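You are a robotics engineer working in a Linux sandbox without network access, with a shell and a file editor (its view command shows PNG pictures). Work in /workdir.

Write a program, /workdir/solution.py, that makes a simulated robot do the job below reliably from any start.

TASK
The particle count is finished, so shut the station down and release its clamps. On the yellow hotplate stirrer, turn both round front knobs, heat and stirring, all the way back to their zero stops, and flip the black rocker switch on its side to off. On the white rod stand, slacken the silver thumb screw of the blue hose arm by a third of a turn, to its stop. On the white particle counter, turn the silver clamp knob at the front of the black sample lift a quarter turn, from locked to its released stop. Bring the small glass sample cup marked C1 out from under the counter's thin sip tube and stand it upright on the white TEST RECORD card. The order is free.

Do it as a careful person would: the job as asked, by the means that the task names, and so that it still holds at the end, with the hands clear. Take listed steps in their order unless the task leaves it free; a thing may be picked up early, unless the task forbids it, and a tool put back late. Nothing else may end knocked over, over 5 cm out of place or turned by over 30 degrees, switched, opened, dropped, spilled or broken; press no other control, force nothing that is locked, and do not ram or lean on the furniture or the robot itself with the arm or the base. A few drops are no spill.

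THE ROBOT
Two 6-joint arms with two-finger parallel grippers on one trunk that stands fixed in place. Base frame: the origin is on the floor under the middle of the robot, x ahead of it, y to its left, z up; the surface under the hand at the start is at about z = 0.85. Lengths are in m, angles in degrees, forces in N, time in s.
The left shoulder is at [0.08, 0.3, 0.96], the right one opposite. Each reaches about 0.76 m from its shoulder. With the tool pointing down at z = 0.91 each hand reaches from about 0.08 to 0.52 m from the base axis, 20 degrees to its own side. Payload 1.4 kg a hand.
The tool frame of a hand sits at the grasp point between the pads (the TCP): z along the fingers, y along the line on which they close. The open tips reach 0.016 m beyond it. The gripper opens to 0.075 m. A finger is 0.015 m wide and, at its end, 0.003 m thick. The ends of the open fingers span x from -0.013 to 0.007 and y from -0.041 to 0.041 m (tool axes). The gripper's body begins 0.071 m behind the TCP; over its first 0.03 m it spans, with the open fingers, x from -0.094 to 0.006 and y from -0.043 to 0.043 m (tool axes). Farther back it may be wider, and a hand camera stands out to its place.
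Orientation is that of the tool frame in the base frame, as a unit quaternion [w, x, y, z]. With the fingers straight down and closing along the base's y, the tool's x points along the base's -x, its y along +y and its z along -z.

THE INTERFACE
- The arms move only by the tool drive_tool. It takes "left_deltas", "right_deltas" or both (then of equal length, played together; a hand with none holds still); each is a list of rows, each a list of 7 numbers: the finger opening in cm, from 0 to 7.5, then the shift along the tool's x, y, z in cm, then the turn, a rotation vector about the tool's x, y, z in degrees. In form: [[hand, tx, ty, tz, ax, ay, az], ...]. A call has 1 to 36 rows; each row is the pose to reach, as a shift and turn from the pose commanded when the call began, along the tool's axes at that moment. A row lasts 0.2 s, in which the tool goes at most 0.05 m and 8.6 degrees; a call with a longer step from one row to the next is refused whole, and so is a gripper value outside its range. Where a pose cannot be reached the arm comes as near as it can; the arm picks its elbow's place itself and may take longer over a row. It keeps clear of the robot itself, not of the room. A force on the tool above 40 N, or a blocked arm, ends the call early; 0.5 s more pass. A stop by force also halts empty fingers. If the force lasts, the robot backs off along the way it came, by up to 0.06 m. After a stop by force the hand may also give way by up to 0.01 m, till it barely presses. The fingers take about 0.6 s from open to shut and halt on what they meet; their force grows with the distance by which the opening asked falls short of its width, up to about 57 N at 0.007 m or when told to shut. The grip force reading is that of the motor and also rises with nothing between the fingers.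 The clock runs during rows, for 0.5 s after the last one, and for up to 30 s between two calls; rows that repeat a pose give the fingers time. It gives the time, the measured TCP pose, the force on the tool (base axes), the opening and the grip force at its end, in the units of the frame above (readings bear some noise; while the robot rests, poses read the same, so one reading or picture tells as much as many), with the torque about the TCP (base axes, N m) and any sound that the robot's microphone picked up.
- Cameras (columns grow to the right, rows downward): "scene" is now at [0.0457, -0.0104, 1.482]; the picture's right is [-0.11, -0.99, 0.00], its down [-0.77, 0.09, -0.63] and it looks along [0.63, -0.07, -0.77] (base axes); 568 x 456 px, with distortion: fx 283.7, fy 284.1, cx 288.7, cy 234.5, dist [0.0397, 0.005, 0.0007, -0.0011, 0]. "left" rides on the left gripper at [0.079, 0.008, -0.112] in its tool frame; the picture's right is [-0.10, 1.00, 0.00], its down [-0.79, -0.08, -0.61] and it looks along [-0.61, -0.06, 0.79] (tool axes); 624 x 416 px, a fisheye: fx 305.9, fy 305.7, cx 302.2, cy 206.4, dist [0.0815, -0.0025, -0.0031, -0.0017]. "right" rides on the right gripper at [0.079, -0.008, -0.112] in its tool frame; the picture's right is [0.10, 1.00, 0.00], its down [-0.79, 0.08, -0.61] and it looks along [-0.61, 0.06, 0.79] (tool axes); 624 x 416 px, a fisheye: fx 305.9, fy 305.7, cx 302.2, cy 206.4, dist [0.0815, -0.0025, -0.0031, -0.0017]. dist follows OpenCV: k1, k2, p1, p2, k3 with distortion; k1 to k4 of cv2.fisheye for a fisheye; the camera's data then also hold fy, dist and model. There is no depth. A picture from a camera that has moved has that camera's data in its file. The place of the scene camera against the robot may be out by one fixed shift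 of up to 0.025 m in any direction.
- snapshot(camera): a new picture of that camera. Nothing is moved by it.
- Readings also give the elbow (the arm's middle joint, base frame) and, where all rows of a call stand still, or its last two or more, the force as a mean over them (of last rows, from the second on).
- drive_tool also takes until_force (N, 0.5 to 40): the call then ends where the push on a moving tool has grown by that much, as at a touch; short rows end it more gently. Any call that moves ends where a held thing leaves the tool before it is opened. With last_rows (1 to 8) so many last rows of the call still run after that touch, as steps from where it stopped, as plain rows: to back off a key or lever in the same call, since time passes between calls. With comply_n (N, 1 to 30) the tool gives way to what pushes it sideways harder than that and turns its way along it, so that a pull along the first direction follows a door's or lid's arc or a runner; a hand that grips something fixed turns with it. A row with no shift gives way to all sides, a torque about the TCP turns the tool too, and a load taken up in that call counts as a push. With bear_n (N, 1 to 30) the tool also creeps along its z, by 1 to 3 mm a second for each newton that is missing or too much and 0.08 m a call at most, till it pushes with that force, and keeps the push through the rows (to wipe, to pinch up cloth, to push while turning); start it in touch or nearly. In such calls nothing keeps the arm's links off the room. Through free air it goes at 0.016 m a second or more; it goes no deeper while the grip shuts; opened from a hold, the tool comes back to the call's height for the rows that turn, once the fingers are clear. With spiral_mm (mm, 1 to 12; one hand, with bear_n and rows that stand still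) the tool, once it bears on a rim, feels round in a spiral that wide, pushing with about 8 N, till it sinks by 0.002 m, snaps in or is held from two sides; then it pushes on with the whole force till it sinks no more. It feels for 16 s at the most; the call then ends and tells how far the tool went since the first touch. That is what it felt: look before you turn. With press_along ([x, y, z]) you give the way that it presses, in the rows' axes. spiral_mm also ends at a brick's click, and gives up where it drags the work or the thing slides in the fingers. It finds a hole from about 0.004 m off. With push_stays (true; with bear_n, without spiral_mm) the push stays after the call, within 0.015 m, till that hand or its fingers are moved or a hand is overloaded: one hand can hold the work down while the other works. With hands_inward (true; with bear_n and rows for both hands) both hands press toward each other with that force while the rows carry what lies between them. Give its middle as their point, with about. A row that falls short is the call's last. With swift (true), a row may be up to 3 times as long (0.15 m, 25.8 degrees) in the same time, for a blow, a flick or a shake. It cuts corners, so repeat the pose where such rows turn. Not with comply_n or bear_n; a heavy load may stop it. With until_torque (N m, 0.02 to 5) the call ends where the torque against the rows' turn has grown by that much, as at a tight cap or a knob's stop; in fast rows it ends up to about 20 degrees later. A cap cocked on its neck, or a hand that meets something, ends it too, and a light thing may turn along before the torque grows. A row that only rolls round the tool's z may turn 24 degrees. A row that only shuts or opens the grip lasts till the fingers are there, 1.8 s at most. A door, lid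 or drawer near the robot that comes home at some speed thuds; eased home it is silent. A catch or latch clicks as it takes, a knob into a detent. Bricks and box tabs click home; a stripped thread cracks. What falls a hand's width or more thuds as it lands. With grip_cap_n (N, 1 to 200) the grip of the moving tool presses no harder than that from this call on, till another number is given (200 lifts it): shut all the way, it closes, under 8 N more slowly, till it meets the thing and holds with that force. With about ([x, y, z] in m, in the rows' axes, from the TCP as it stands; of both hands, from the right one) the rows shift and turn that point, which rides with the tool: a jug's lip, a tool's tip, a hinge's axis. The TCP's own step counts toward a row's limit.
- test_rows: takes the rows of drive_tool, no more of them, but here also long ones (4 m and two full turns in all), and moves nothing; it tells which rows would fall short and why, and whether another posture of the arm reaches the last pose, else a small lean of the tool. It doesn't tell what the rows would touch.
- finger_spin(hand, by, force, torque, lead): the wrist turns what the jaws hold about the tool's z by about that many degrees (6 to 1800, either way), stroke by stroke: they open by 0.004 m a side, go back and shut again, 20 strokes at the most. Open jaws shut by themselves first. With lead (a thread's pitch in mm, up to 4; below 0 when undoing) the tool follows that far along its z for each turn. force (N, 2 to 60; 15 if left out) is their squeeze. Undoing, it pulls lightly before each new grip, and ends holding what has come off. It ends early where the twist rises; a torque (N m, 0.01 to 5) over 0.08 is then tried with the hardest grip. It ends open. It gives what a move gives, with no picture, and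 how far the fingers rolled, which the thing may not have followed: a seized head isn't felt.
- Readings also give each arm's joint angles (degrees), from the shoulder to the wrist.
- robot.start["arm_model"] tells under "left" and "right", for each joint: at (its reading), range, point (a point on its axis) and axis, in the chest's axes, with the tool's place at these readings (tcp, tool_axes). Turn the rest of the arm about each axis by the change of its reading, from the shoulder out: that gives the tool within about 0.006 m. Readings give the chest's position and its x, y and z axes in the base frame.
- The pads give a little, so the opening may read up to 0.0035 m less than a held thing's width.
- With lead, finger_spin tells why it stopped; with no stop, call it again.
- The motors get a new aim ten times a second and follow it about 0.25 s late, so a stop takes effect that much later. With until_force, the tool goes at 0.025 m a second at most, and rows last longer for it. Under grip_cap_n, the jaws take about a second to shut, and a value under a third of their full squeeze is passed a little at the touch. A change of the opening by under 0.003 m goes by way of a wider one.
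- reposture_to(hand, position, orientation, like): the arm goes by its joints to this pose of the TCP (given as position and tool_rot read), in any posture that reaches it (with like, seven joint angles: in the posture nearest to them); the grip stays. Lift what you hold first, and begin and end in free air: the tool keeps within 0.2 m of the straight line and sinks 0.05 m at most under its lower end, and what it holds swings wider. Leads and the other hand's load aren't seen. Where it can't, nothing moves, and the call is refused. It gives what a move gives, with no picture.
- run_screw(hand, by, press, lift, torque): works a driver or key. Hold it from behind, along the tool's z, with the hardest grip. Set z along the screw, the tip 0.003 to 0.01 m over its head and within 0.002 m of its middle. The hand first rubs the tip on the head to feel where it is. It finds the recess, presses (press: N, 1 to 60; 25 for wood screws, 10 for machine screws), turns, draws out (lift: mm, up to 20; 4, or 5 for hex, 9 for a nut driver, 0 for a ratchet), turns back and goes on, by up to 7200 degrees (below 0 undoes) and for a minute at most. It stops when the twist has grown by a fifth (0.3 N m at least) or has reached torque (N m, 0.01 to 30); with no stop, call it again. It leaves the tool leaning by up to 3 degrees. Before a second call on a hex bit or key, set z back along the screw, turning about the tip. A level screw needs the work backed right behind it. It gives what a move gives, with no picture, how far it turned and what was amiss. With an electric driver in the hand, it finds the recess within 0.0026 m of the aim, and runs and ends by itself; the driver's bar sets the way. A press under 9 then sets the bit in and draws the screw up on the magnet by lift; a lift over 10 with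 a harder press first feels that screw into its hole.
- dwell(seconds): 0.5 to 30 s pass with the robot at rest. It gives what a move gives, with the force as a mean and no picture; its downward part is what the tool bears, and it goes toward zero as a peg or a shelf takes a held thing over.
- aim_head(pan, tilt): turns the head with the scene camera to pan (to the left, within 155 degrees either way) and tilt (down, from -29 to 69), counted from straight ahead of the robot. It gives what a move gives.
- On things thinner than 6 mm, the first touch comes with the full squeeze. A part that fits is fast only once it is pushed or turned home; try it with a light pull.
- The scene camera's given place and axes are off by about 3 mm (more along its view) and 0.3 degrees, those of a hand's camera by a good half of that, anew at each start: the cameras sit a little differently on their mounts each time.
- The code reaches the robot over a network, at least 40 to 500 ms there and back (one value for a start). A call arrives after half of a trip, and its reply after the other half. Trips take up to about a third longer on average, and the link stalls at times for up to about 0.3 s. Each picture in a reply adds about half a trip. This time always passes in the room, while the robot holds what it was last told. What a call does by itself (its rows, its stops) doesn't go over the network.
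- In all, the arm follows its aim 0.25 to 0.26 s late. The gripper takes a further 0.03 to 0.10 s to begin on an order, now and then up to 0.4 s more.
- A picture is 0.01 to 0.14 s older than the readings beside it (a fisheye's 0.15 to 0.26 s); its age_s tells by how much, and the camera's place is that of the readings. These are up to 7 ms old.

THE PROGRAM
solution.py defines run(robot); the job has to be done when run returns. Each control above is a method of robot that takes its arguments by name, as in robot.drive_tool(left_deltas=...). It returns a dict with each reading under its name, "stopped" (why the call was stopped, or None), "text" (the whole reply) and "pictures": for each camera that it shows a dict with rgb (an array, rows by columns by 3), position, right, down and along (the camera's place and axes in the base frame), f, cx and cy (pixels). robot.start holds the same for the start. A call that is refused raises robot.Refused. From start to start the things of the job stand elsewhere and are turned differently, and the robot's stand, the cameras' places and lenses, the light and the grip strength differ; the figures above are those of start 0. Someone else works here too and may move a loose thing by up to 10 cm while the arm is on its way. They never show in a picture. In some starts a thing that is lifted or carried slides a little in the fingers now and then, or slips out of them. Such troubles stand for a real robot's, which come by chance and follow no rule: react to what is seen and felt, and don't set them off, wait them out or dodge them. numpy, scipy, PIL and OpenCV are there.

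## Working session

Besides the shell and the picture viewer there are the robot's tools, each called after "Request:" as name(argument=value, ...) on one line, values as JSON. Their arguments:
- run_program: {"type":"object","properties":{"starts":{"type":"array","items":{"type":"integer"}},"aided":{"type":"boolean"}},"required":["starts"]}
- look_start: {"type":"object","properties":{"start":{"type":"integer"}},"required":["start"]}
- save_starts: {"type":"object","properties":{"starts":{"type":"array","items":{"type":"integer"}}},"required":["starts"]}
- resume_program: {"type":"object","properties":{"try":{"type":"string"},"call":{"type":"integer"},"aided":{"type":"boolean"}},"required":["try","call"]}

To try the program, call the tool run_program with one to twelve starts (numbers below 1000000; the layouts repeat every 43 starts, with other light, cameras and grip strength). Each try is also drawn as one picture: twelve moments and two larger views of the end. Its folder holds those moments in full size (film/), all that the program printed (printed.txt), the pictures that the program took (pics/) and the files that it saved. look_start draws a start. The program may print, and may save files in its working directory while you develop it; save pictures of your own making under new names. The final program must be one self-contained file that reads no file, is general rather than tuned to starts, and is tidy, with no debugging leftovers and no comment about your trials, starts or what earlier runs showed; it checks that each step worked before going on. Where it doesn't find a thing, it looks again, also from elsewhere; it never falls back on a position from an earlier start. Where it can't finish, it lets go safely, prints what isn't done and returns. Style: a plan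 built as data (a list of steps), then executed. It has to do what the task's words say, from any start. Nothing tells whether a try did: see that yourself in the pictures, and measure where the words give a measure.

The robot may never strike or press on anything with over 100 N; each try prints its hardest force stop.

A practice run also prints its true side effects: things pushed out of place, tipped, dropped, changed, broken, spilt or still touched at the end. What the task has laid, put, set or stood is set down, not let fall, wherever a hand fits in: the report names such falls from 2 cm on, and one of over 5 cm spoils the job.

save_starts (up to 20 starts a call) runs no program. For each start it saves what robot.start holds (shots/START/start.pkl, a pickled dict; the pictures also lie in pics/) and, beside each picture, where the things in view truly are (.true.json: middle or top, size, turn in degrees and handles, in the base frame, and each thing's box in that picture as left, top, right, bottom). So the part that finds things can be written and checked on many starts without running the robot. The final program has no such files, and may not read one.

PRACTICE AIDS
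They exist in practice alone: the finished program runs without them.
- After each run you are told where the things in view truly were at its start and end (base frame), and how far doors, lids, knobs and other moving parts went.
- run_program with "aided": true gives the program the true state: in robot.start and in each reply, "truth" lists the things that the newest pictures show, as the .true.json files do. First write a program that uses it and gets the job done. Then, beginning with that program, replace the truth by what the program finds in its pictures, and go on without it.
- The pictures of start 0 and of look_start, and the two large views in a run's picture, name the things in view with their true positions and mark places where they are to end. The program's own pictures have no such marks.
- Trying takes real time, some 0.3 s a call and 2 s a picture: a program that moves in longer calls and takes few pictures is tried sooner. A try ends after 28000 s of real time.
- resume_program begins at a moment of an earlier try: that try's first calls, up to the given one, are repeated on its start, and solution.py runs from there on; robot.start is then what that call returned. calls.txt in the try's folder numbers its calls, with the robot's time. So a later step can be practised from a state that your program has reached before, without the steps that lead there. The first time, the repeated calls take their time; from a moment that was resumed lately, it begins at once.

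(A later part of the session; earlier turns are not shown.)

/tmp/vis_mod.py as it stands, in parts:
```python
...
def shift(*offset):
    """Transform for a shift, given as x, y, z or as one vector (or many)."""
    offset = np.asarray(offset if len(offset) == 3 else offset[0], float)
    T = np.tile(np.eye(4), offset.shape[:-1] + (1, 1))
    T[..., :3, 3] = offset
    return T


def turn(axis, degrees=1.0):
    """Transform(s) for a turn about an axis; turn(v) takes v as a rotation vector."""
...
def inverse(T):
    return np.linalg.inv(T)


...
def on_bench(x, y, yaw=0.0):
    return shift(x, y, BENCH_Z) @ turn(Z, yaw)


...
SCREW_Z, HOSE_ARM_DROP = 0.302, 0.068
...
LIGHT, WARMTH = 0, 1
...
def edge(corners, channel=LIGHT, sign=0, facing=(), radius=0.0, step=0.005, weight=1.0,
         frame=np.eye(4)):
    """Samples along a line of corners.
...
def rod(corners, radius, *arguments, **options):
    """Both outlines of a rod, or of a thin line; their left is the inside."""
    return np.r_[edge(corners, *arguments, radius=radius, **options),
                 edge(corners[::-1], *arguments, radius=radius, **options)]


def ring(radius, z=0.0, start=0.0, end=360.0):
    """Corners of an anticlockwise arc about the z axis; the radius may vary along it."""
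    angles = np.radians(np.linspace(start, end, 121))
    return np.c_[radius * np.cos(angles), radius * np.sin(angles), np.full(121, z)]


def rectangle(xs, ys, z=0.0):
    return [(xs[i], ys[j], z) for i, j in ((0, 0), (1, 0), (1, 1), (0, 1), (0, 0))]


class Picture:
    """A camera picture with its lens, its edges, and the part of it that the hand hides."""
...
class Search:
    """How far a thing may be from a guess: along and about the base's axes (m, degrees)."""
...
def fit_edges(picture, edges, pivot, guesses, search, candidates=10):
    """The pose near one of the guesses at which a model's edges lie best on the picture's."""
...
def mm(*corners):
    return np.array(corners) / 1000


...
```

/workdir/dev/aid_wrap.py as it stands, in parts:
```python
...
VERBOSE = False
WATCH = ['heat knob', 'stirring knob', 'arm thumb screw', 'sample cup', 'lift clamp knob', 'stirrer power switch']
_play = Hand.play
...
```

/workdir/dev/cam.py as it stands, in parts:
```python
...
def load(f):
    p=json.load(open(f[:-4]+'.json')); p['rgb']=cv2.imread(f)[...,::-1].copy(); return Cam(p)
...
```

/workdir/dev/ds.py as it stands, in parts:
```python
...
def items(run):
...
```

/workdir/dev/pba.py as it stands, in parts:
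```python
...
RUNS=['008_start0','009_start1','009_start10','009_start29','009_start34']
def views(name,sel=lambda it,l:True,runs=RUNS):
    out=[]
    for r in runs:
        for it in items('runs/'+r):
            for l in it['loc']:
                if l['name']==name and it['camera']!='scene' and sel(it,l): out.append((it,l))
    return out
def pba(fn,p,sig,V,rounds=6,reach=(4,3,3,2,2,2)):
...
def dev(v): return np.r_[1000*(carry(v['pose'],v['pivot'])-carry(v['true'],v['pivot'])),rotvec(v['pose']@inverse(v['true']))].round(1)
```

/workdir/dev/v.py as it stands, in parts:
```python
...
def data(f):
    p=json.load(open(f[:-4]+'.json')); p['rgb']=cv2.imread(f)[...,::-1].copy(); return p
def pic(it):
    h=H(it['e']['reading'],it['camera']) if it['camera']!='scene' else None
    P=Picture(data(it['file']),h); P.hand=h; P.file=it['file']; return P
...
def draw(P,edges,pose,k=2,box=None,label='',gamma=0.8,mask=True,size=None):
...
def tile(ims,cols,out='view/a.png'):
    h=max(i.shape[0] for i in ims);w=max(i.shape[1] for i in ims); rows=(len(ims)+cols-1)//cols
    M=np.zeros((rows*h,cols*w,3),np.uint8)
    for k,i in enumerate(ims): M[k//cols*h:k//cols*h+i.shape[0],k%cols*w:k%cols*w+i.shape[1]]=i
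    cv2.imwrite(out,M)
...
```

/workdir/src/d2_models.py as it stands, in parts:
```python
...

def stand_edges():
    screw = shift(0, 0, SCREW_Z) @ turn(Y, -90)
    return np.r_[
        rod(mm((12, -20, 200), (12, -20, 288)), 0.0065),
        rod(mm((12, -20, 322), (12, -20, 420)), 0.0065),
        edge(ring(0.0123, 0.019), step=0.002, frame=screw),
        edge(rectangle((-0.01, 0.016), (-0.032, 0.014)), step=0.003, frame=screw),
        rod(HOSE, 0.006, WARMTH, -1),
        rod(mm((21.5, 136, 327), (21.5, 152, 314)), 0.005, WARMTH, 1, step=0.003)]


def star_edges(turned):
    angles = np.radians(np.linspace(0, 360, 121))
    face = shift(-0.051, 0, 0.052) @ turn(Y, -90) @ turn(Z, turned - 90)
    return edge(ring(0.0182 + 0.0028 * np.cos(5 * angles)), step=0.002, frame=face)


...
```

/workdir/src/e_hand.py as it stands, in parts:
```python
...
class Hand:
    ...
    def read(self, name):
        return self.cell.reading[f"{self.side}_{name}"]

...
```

View /workdir/view/a.png

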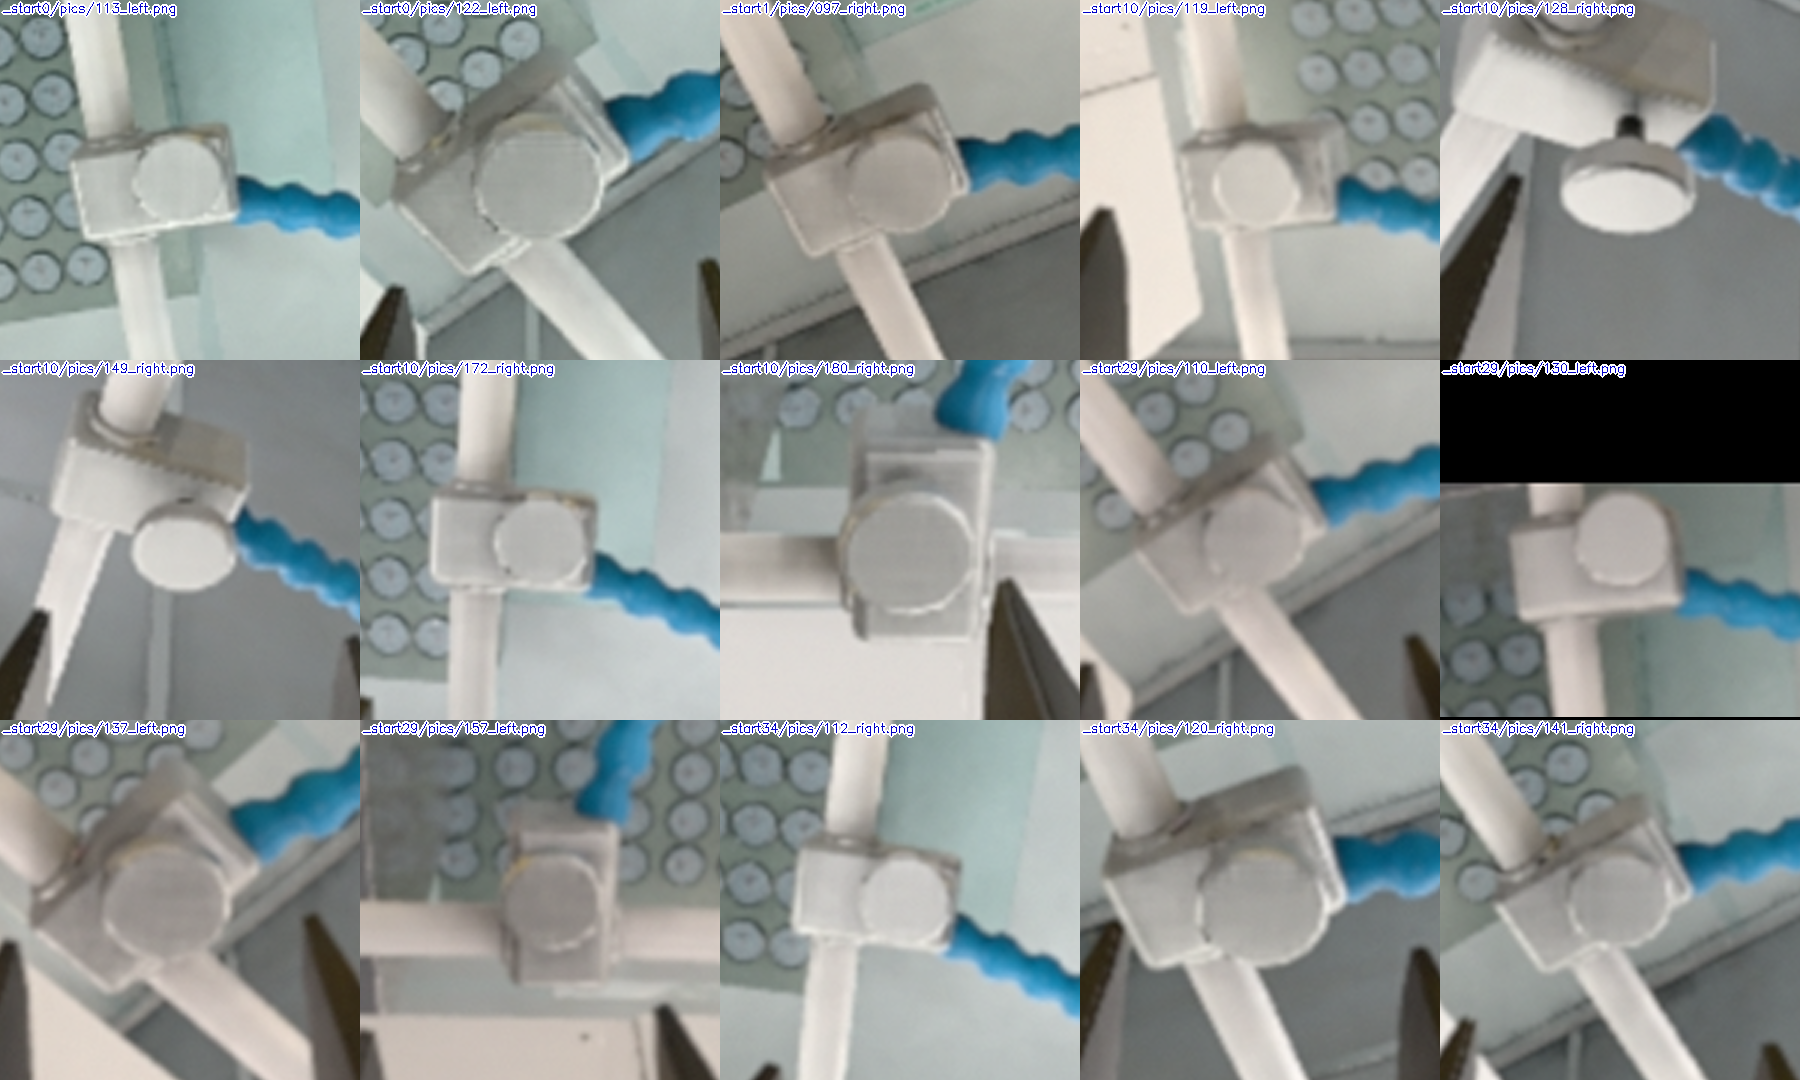

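View /workdir/view/b.png

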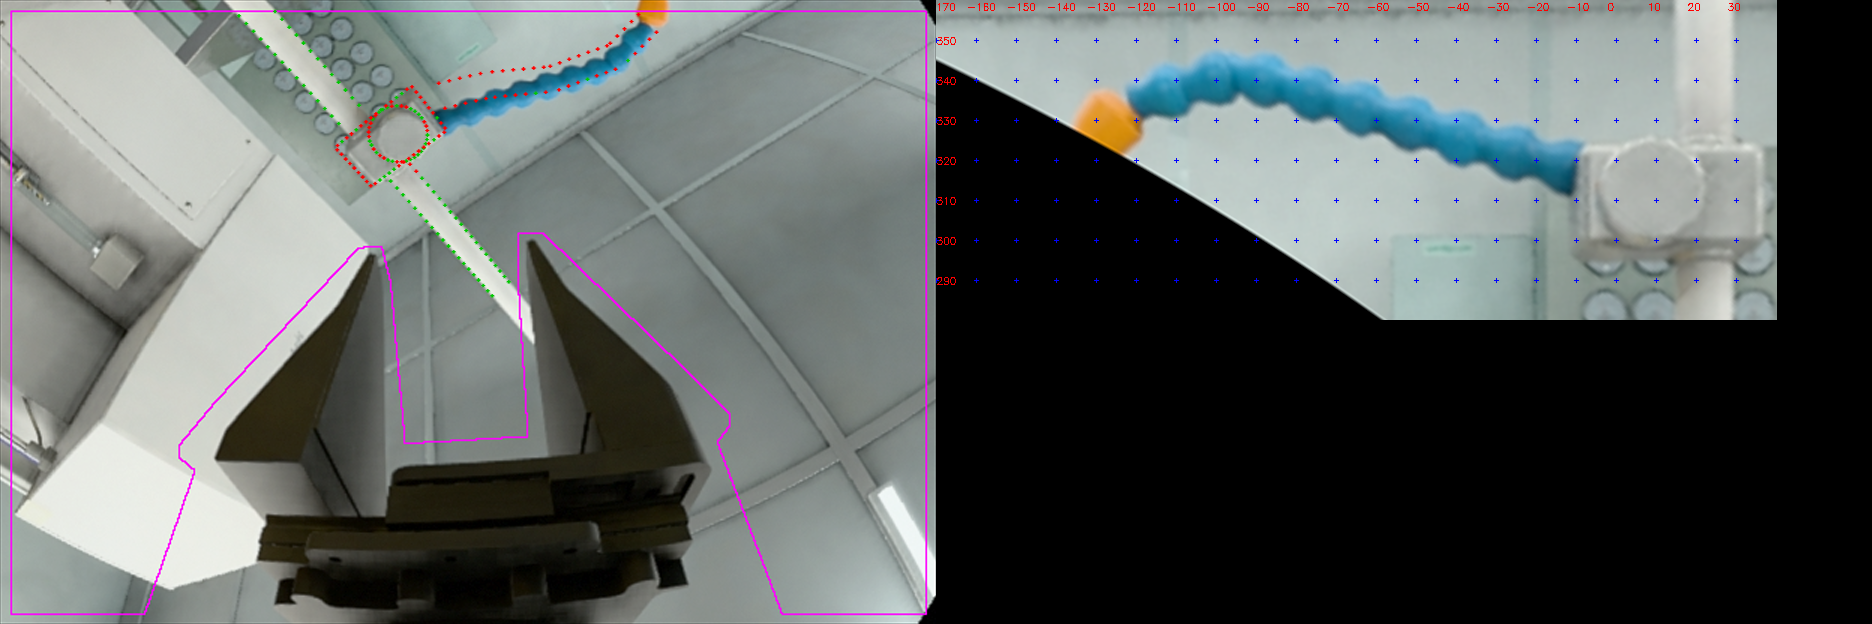

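```bash
cd /workdir && cat > dev/m_st.py <<'E'
from pba import *
def fn(p,v=None):
    g=types.SimpleNamespace(**p)
    screw = shift(0, 0, SCREW_Z) @ turn(Y, -90)
    k=lambda x:x/1000
    hose=mm((g.h0x,20,g.h0z),(g.h1x,55,g.h1z),(g.h2x,92,g.h2z),(g.h3x,106,g.h3z),(g.h4x,122,g.h4z))
    noz=mm((g.n0x,g.n0y,g.n0z),(g.n1x,g.n0y+16,g.n1z))
    return np.r_[
        rod(mm((g.rx, g.ry, 215), (g.rx, g.ry, 284)), k(g.rr), sign=1),
        rod(mm((g.rx, g.ry, 326), (g.rx, g.ry, 410)), k(g.rr), sign=1),
        edge(ring(k(g.dr), k(g.dx)), step=0.002, frame=screw),
        edge(rectangle((k(g.b0), k(g.b1)), (k(g.by0), k(g.by1)), -k(g.bx)), step=0.003, frame=screw),
        rod(hose, k(g.hr), WARMTH, -1, step=0.004),
        rod(noz[:1]+np.outer([0,0.3],noz[1]-noz[0]), k(g.nr0), WARMTH, 1, step=0.002),
        rod(noz[:1]+np.outer([0.55,1],noz[1]-noz[0]), k(g.nr1), WARMTH, 1, step=0.002)]
p=dict(rx=12,ry=-20,rr=6.5,dr=12.3,dx=19,b0=-10,b1=16,by0=-32,by1=14,bx=0,h0x=12,h0z=314,h1x=15,h1z=324,h2x=18,h2z=336,h3x=19,h3z=337,h4x=20,h4z=332,hr=5.5,n0x=21,n0y=132,n0z=327,n1x=21.5,n1z=314,nr0=6.5,nr1=4)
piv=np.array([-0.015,0,SCREW_Z])
E
cat > dev/f6.py <<'E'
from m_st import *
V=[]
for it,l in views('stand'):
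    P=pic(it); P.pivot=piv; V.append(dict(P=P,pivot=piv,true=l['true']))
for k,T in pickle.load(open('dev/st_T.pkl','rb')).items():
    P=Picture(data('runs/006_start4/pics/'+k+'.png')); P.file=k; P.pivot=piv; P.free[300:]=0; V.append(dict(P=P,pivot=piv,true=P.frame@inverse(T)@on_bench(0.62,0.092),old=1))
for r in range(2):
    for v in V: v['pose']=fit_edges(v['P'],fn(p),piv,v['true'],Search((0.04,)*3,(7,)*3) if 'old' not in v else Search((0.005,)*3,(2,)*3)).pose
    p=pba(fn,p,{**{k:5 for k in p if k[0] in 'hn'},'dx':0,'dr':0.3},V,7,(6,5,4,3,3,2,2))
for v in V: print(v['P'].file[5:],'%.2f'%v['share'],dev(v))
pickle.dump((p,[(v['P'].file,v['pose']) for v in V]),open('dev/st.pkl','wb'))
ims=[]
for v in V[:33:5]+V[-7::3]:
    P=v['P']; P.pivot=np.array([0,0.05,0.31]); ims.append(draw(P,fn(p),v['pose'],box=140,size=620,label=P.file[8:]))
tile(ims[:9],3)
E
time python dev/f6.py
```

```text
0 share 0.404
1 share 0.493
2 share 0.520
3 share 0.533
4 share 0.538
5 share 0.541
6 share 0.541
rx=10.4(0.4), ry=-20.0(0.3), rr=7.2(0.1), dr=11.7(0.1), b0=-8.7(0.2), b1=15.8(0.2), by0=-32.0(0.3), by1=13.6(0.2), bx=0.4(0.3), h0x=12.4(1.0), h0z=315.7(0.4), h1x=14.9(0.9), h1z=326.1(0.3), h2x=20.8(1.1), h2z=339.4(0.4), h3x=22.5(1.2), h3z=341.1(0.5), h4x=24.0(1.6), h4z=337.6(0.9), hr=5.6(0.1), n0x=25.0(1.4), n0y=136.1(2.8), n0z=331.5(3.1), n1x=23.1(1.5), n1z=312.4(3.1), nr0=7.2(0.1), nr1=4.1(0.1)
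0 share 0.541
1 share 0.551
2 share 0.557
3 share 0.561
4 share 0.562
5 share 0.563
6 share 0.563
rx=10.6(0.4), ry=-19.9(0.3), rr=7.2(0.1), dr=11.6(0.1), b0=-8.0(0.2), b1=15.5(0.2), by0=-32.1(0.3), by1=13.6(0.2), bx=1.0(0.3), h0x=13.1(0.9), h0z=316.1(0.4), h1x=15.8(0.8), h1z=327.1(0.3), h2x=21.8(1.1), h2z=340.4(0.3), h3x=23.7(1.2), h3z=342.3(0.5), h4x=26.4(1.9), h4z=339.7(0.9), hr=5.8(0.1), n0x=26.3(1.4), n0y=137.1(2.7), n0z=332.1(3.1), n1x=24.0(1.5), n1z=312.3(3.1), nr0=7.2(0.1), nr1=4.1(0.1)
008_start0/pics/113_left.png 0.66 [  4.4  -0.4 -13.5  -2.1   1.3   0.4]
008_start0/pics/116_left.png 0.58 [  8.5  -2.8 -13.3  -2.2  -1.   -0.7]
008_start0/pics/122_left.png 0.54 [  9.5   3.2 -10.9  -1.5   2.1  -1.3]
009_start1/pics/094_right.png 0.63 [  9.5   9.5 -19.6   2.4   3.    1.1]
009_start1/pics/097_right.png 0.61 [ 15.    6.6 -19.3   2.    2.6   1.5]
009_start1/pics/101_right.png 0.58 [ 16.8   7.  -16.    0.6   1.6   1.6]
009_start10/pics/119_left.png 0.60 [-15.9  -3.7  35.6  -3.5  -4.8   0.5]
009_start10/pics/125_right.png 0.65 [-9.  -6.5  8.7 -0.4 -2.1 -1.1]
009_start10/pics/128_right.png 0.61 [-7.3 -6.4  8.4 -0.6 -1.8 -1. ]
009_start10/pics/145_right.png 0.47 [ 0.9 -0.6 13.  -0.2 -0.8  2.1]
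009_start10/pics/149_right.png 0.59 [-9.3 -2.3  8.1 -0.4 -1.9  0.3]
009_start10/pics/152_right.png 0.54 [-5.6 -5.2  9.5 -0.7 -1.3  0.4]
009_start10/pics/172_right.png 0.59 [-5.2  0.8 10.4 -0.1 -0.   1.8]
009_start10/pics/176_right.png 0.57 [-8.4  1.8 10.5  0.1 -0.2  0.9]
009_start10/pics/180_right.png 0.48 [-2.9  0.1  8.5 -0.6 -1.4 -0.4]
009_start29/pics/107_left.png 0.64 [-0.3 -3.9  3.1  1.2  0.3 -1. ]
009_start29/pics/110_left.png 0.58 [ 1.4 -3.3  2.8  1.3 -0.5 -0.7]
009_start29/pics/114_left.png 0.54 [ 1.8  0.6  3.   1.5 -0.1 -0.8]
009_start29/pics/130_left.png 0.62 [ 0.2 -2.6  4.9  1.3  0.  -0.8]
009_start29/pics/133_left.png 0.52 [-0.7 -3.1  2.7  1.4 -0.1 -1.3]
009_start29/pics/137_left.png 0.49 [ 1.   0.9  2.9  1.2 -0.9 -1.2]
009_start29/pics/154_left.png 0.60 [-0.3 -4.4  3.1  1.3  0.1 -1.1]
009_start29/pics/157_left.png 0.52 [-0.8 -3.6  2.2  1.6  0.2 -0.8]
009_start29/pics/162_left.png 0.49 [ 2.5 -5.   1.8  1.4 -0.3  1. ]
009_start34/pics/112_right.png 0.63 [-1.4 -2.9  0.6  4.3  0.6 -0.8]
009_start34/pics/115_right.png 0.60 [-0.7 -5.1  2.9  4.3 -0.4 -0.7]
009_start34/pics/120_right.png 0.56 [-0.7 -3.6  1.8  4.2 -0.6 -1. ]
009_start34/pics/138_right.png 0.60 [-2.6  3.1  3.6  4.4  0.7 -1. ]
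009_start34/pics/141_right.png 0.61 [-1.  -4.   1.9  4.5  0.4 -0.9]
009_start34/pics/145_right.png 0.55 [-1.2 -3.2  1.9  4.2 -0.5 -1.2]
009_start34/pics/162_right.png 0.61 [-2.1 -1.3  1.8  4.4  0.7 -1. ]
009_start34/pics/165_right.png 0.55 [-3.2 -5.2 -0.4  3.  -2.9  0.9]
009_start34/pics/168_right.png 0.44 [-0.  -5.7  0.5  2.9 -2.6  0.7]
eft 0.61 [-8.4  0.1  3.4 -0.5  0.9  1.8]
eft 0.53 [ 0.8 -0.2  0.3 -0.5  1.9  0.7]
eft 0.30 [-0.8 -0.2  0.1 -0.9 -0.6  2. ]
eft 0.58 [ 0.8 -0.7  1.  -0.7  1.   1.1]
eft 0.53 [ 0.2  0.5 -1.1 -0.2 -0.2  0.7]
ight 0.52 [-0.5 -0.2  0.3  0.4  0.9  2.3]
ight 0.45 [-1.1 -0.9 -0.8  1.7 -0.5  0.7]
/005_start4/pics/046_left 0.57 [-9.5 -1.8  1.1  2.2 -1.8  0.5]
real	2m24.196s
user	1m34.331s
sys	0m40.799s
```

View /workdir/view/a.png

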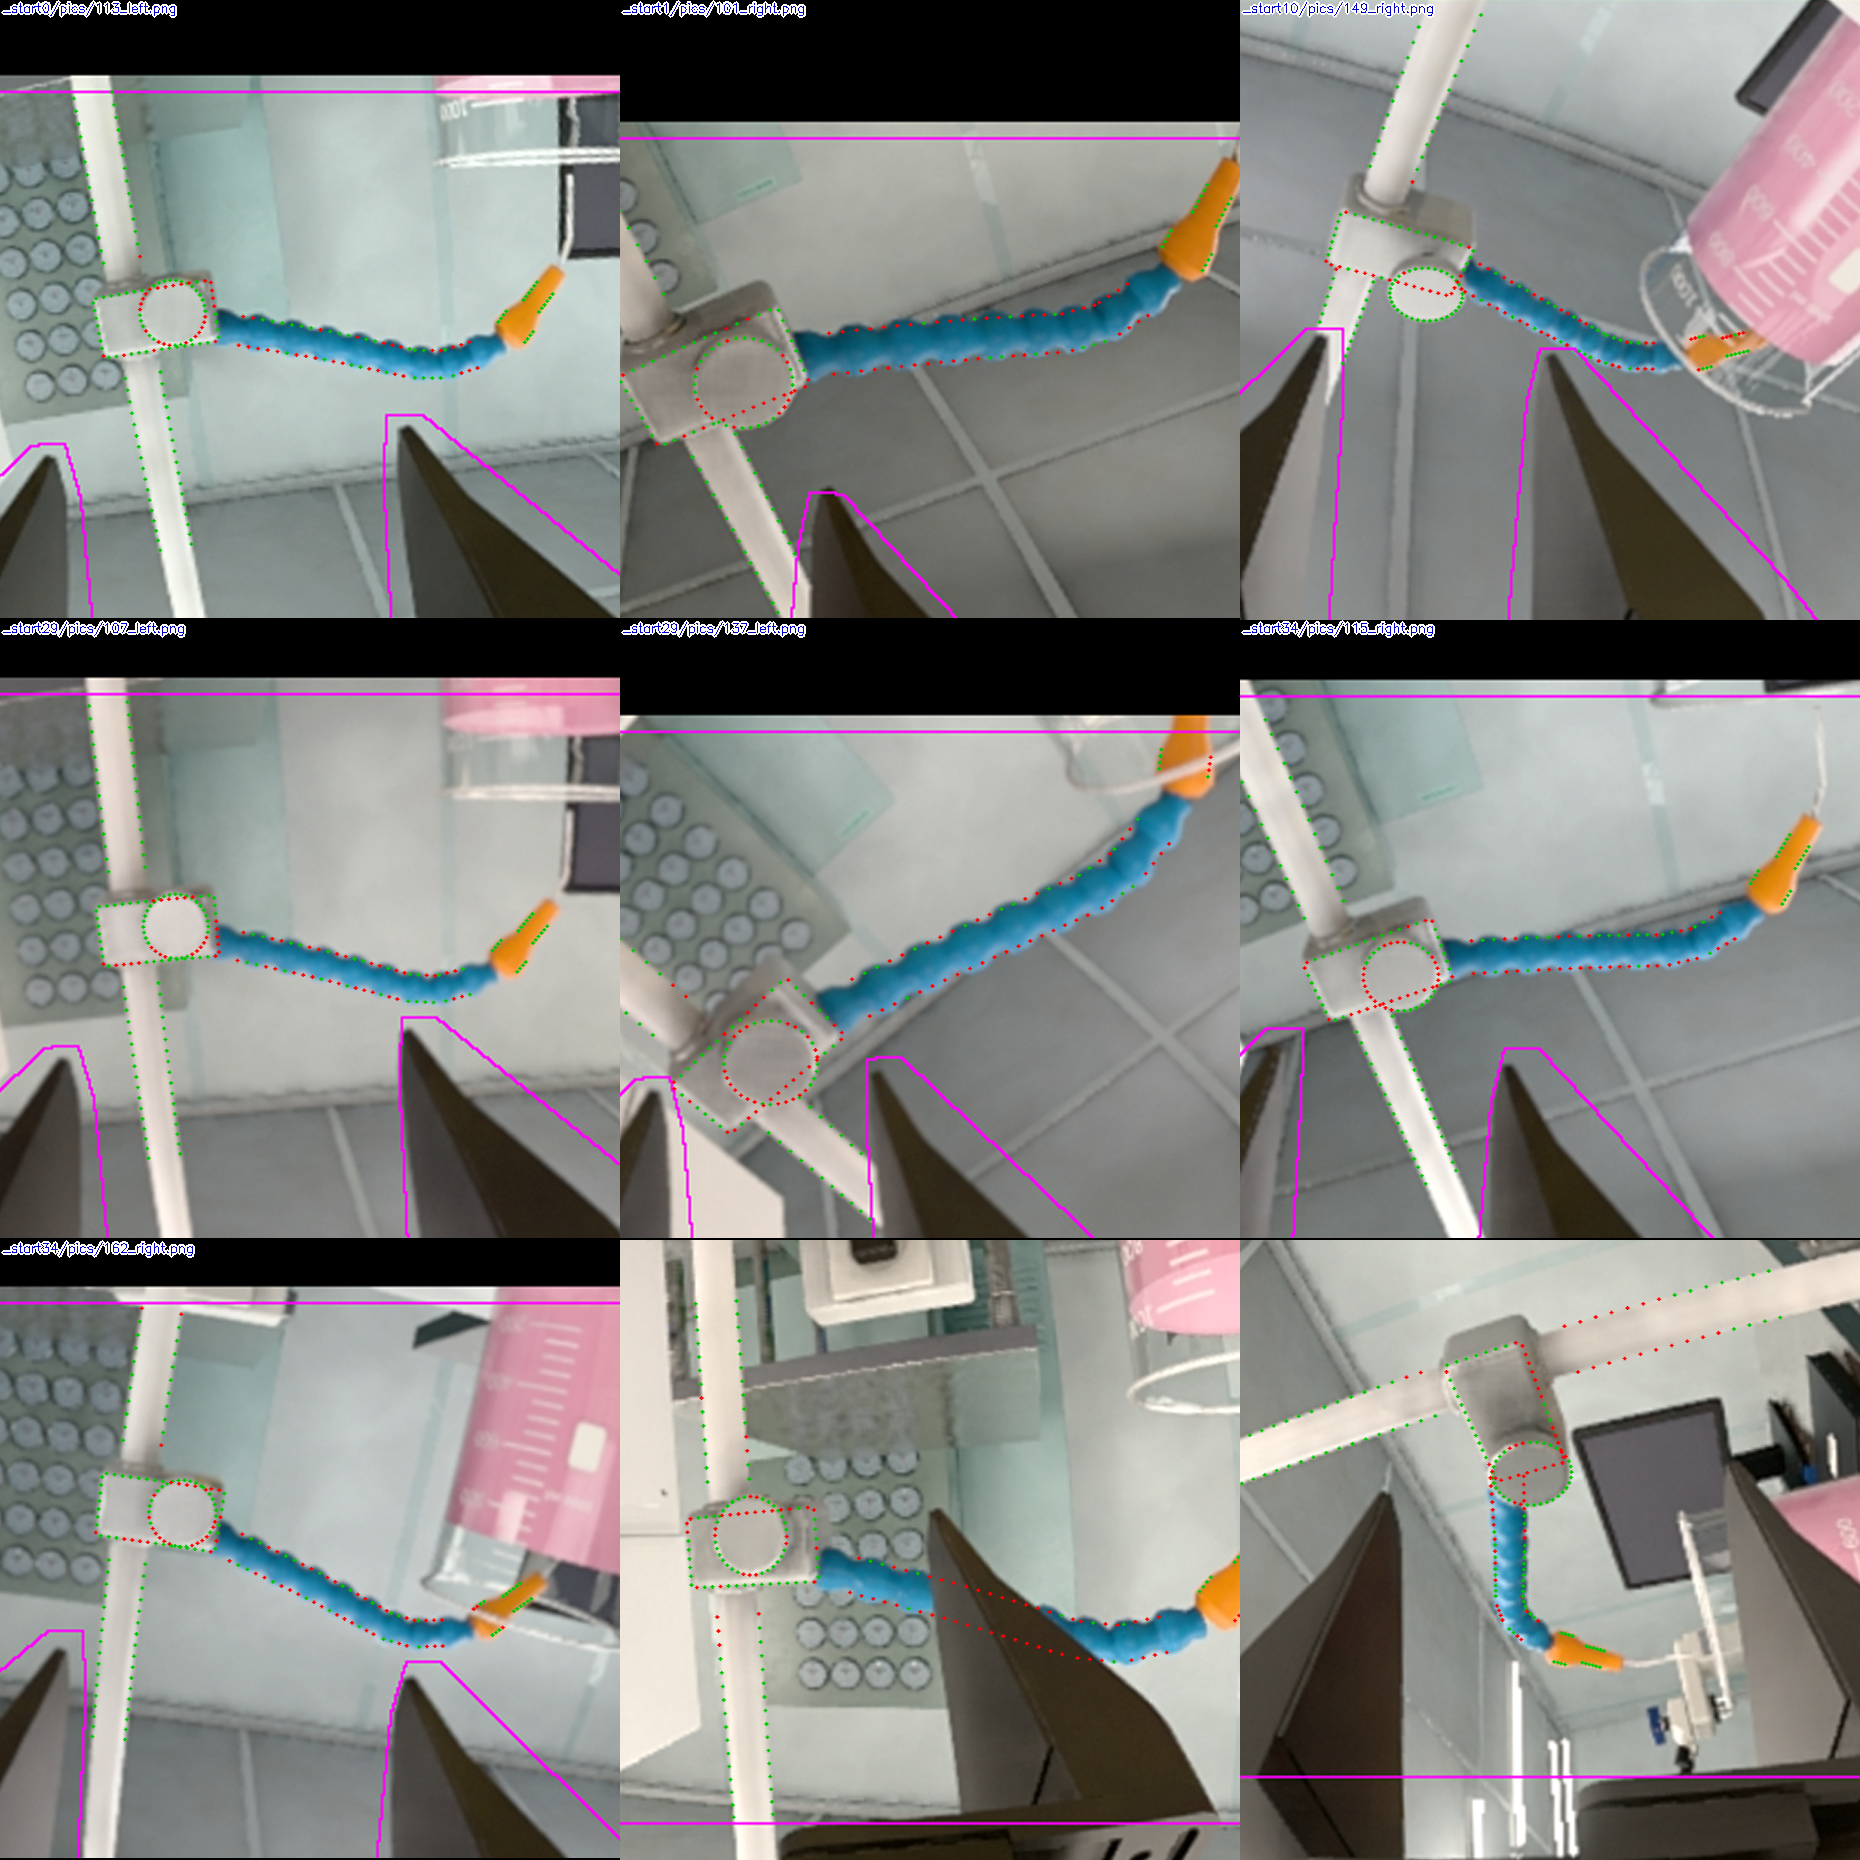

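```bash
cd /workdir && python - <<'E'
p='src/d2_models.py'; s=open(p).read()
old=s[s.index("HOSE = "):s.index("def star_edges")]
new='''def stand_edges():
    screw = shift(0, 0, SCREW_Z) @ turn(Y, -90)
    hose = mm((13, 20, 316), (15.8, 55, 327), (21.8, 92, 340.4), (23.7, 106, 342.3), (26, 122, 339.7))
    return np.r_[
        rod(mm((10.6, -20, 215), (10.6, -20, 284)), 0.0072, sign=1),
        rod(mm((10.6, -20, 326), (10.6, -20, 410)), 0.0072, sign=1),
        edge(ring(0.0117, 0.019), step=0.002, frame=screw),
        edge(rectangle((-0.008, 0.0155), (-0.032, 0.0136), -0.001), step=0.003, frame=screw),
        rod(hose, 0.0058, WARMTH, -1, step=0.004),
        rod(mm((26.3, 137.1, 332.1), (25.6, 141.9, 326.2)), 0.0072, WARMTH, 1, step=0.002),
        rod(mm((25, 145.9, 321.2), (24, 153.1, 312.3)), 0.0041, WARMTH, 1, step=0.002)]


'''
open(p,'w').write(s.replace(old,new))
E
cat > dev/m_ct.py <<'E'
from pba import *
def star(g,turned):
    a=np.radians(np.linspace(0,360,121))
    face = shift(g.sx/1000, 0, 0.052) @ turn(Y, -90) @ turn(Z, turned - 90+g.sp)
    return edge(ring((g.sr + g.sa * np.cos(5 * a)+g.sb*np.cos(10*a))/1000), sign=1, step=0.002, frame=face)
def fn(p,v=None):
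    g=types.SimpleNamespace(**p); k=lambda x:x/1000
    r=k(g.pr)
    outline = np.concatenate([ring(r, k(g.pz), s, s + 90)[::10] + (x, y, 0) for x, y, s in
                              ((k(g.p1)-r, k(g.py)-r, 0), (k(g.p0)+r, k(g.py)-r, 90))])
    return np.r_[
        edge(np.r_[[(k(g.p1), 0.03, k(g.pz))], outline[:14]], sign=-1,facing=[Z]),
        edge(np.r_[outline[13:],[(k(g.p0), 0.03, k(g.pz))]]+[0,0,k(g.pb-g.pz)], sign=-1,facing=[-X]),
        rod(mm((g.cx, 0, 36), (g.cx, 0, 68)), k(g.cr), sign=-1, step=0.004),
        edge(ring(k(g.cr2),k(g.cz),270,90),sign=1,step=0.003,facing=[-X]),
        rod(mm((g.cx, 0, 78), (g.cx, 0, 270)), k(g.rr), step=0.01),
        edge(mm((g.hx, 190, g.hz), (g.hx, -35, g.hz)), sign=-1,step=0.012),
        edge(mm((g.hx, g.hy, 285), (g.hx, g.hy, 440)), step=0.012),
        rod(mm((g.tx, g.ty, 69), (g.tx2, g.ty2, 115)), k(g.tr), sign=1, step=0.006),
        edge(rectangle((k(g.l0),k(g.l1)),(k(g.ly0),k(g.ly1))),WARMTH,1,frame=shift(k(g.hx),0,0)@turn(Y,-90)),
        star(g,v['turned'] if v else 0)]
p=dict(sx=-51,sp=0,sr=18.2,sa=2.8,sb=0,pr=15,pz=24,p0=-48,p1=36,py=155,pb=17,cx=0,cr=18,cr2=18,cz=70,rr=13.5,hx=-15,hy=-39,hz=282,tx=-5,ty=99,tx2=-5,ty2=99,tr=1.2,l0=284,l1=302,ly0=-30,ly1=20)
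piv=np.array([-0.044,0,0.052])
def turned(it):
    for t in it['e']['out'].get('truth') or []:
        if t['name']=='lift clamp knob': return t['now']
E
cat > dev/f7.py <<'E'
from m_ct import *
ims=[];last=0
for it,l in views('counter',runs=RUNS[:1]+RUNS[3:4]):
    P=pic(it); P.pivot=piv; t=turned(it); last=last if t is None else t
    v=dict(P=P,pivot=piv,true=l['true'],turned=last); E=fn(p,v)
    f=fit_edges(P,E,piv,l['true'],Search((0.04,)*3,(7,)*3)); v['pose']=f.pose
    print(it['file'],l['search'],t,'%.2f'%f.share,dev(v))
    ims.append(draw(P,E,f.pose,1.5,label=it['file']))
tile([ims[i] for i in (0,1,4,6)],2)
E
python dev/f7.py
```

```text
runs/008_start0/pics/136_right.png wide 0.0 0.40 [  1.5   3.2 -10.1  -1.4   1.6   2.4]
runs/008_start0/pics/147_right.png medium 0.0 0.40 [ 6.1 -4.1 -7.1 -2.5  4.3 -0.2]
runs/008_start0/pics/190_right.png wide -0.0 0.50 [  6.7  -0.5 -13.1  -1.2   3.8   2.2]
runs/008_start0/pics/193_right.png medium -0.0 0.44 [  1.1   0.  -11.9  -1.1   1.2   1.7]
runs/008_start0/pics/196_right.png fine -0.0 0.41 [  4.2   0.9 -13.1  -1.1   0.9   1.4]
runs/008_start0/pics/214_right.png wide 90.0 0.50 [  6.6  -0.6 -13.   -1.3   3.9   2.1]
runs/009_start29/pics/178_left.png wide 0.0 0.43 [ 3.  -8.5  1.  -0.4  2.4 -1.2]
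runs/009_start29/pics/188_left.png medium 0.0 0.49 [ 0.  -5.8  3.5  1.1  1.  -0. ]
runs/009_start29/pics/229_left.png wide 2.1 0.37 [ 0.5 -7.   2.  -1.9  1.8 -0.7]
runs/009_start29/pics/239_left.png medium 2.1 0.40 [-2.4 -9.3  3.3  0.2  2.  -2. ]
runs/009_start29/pics/277_left.png wide 2.1 0.47 [ 3.6 -9.1  0.2  0.   2.5 -1. ]
runs/009_start29/pics/282_right.png medium 2.1 0.43 [-4.   0.6 18.1  4.9 -3.1 -0.3]
runs/009_start29/pics/287_right.png fine 16.8 0.47 [-4.4 -2.9 15.7  4.8 -2.4  1. ]
```

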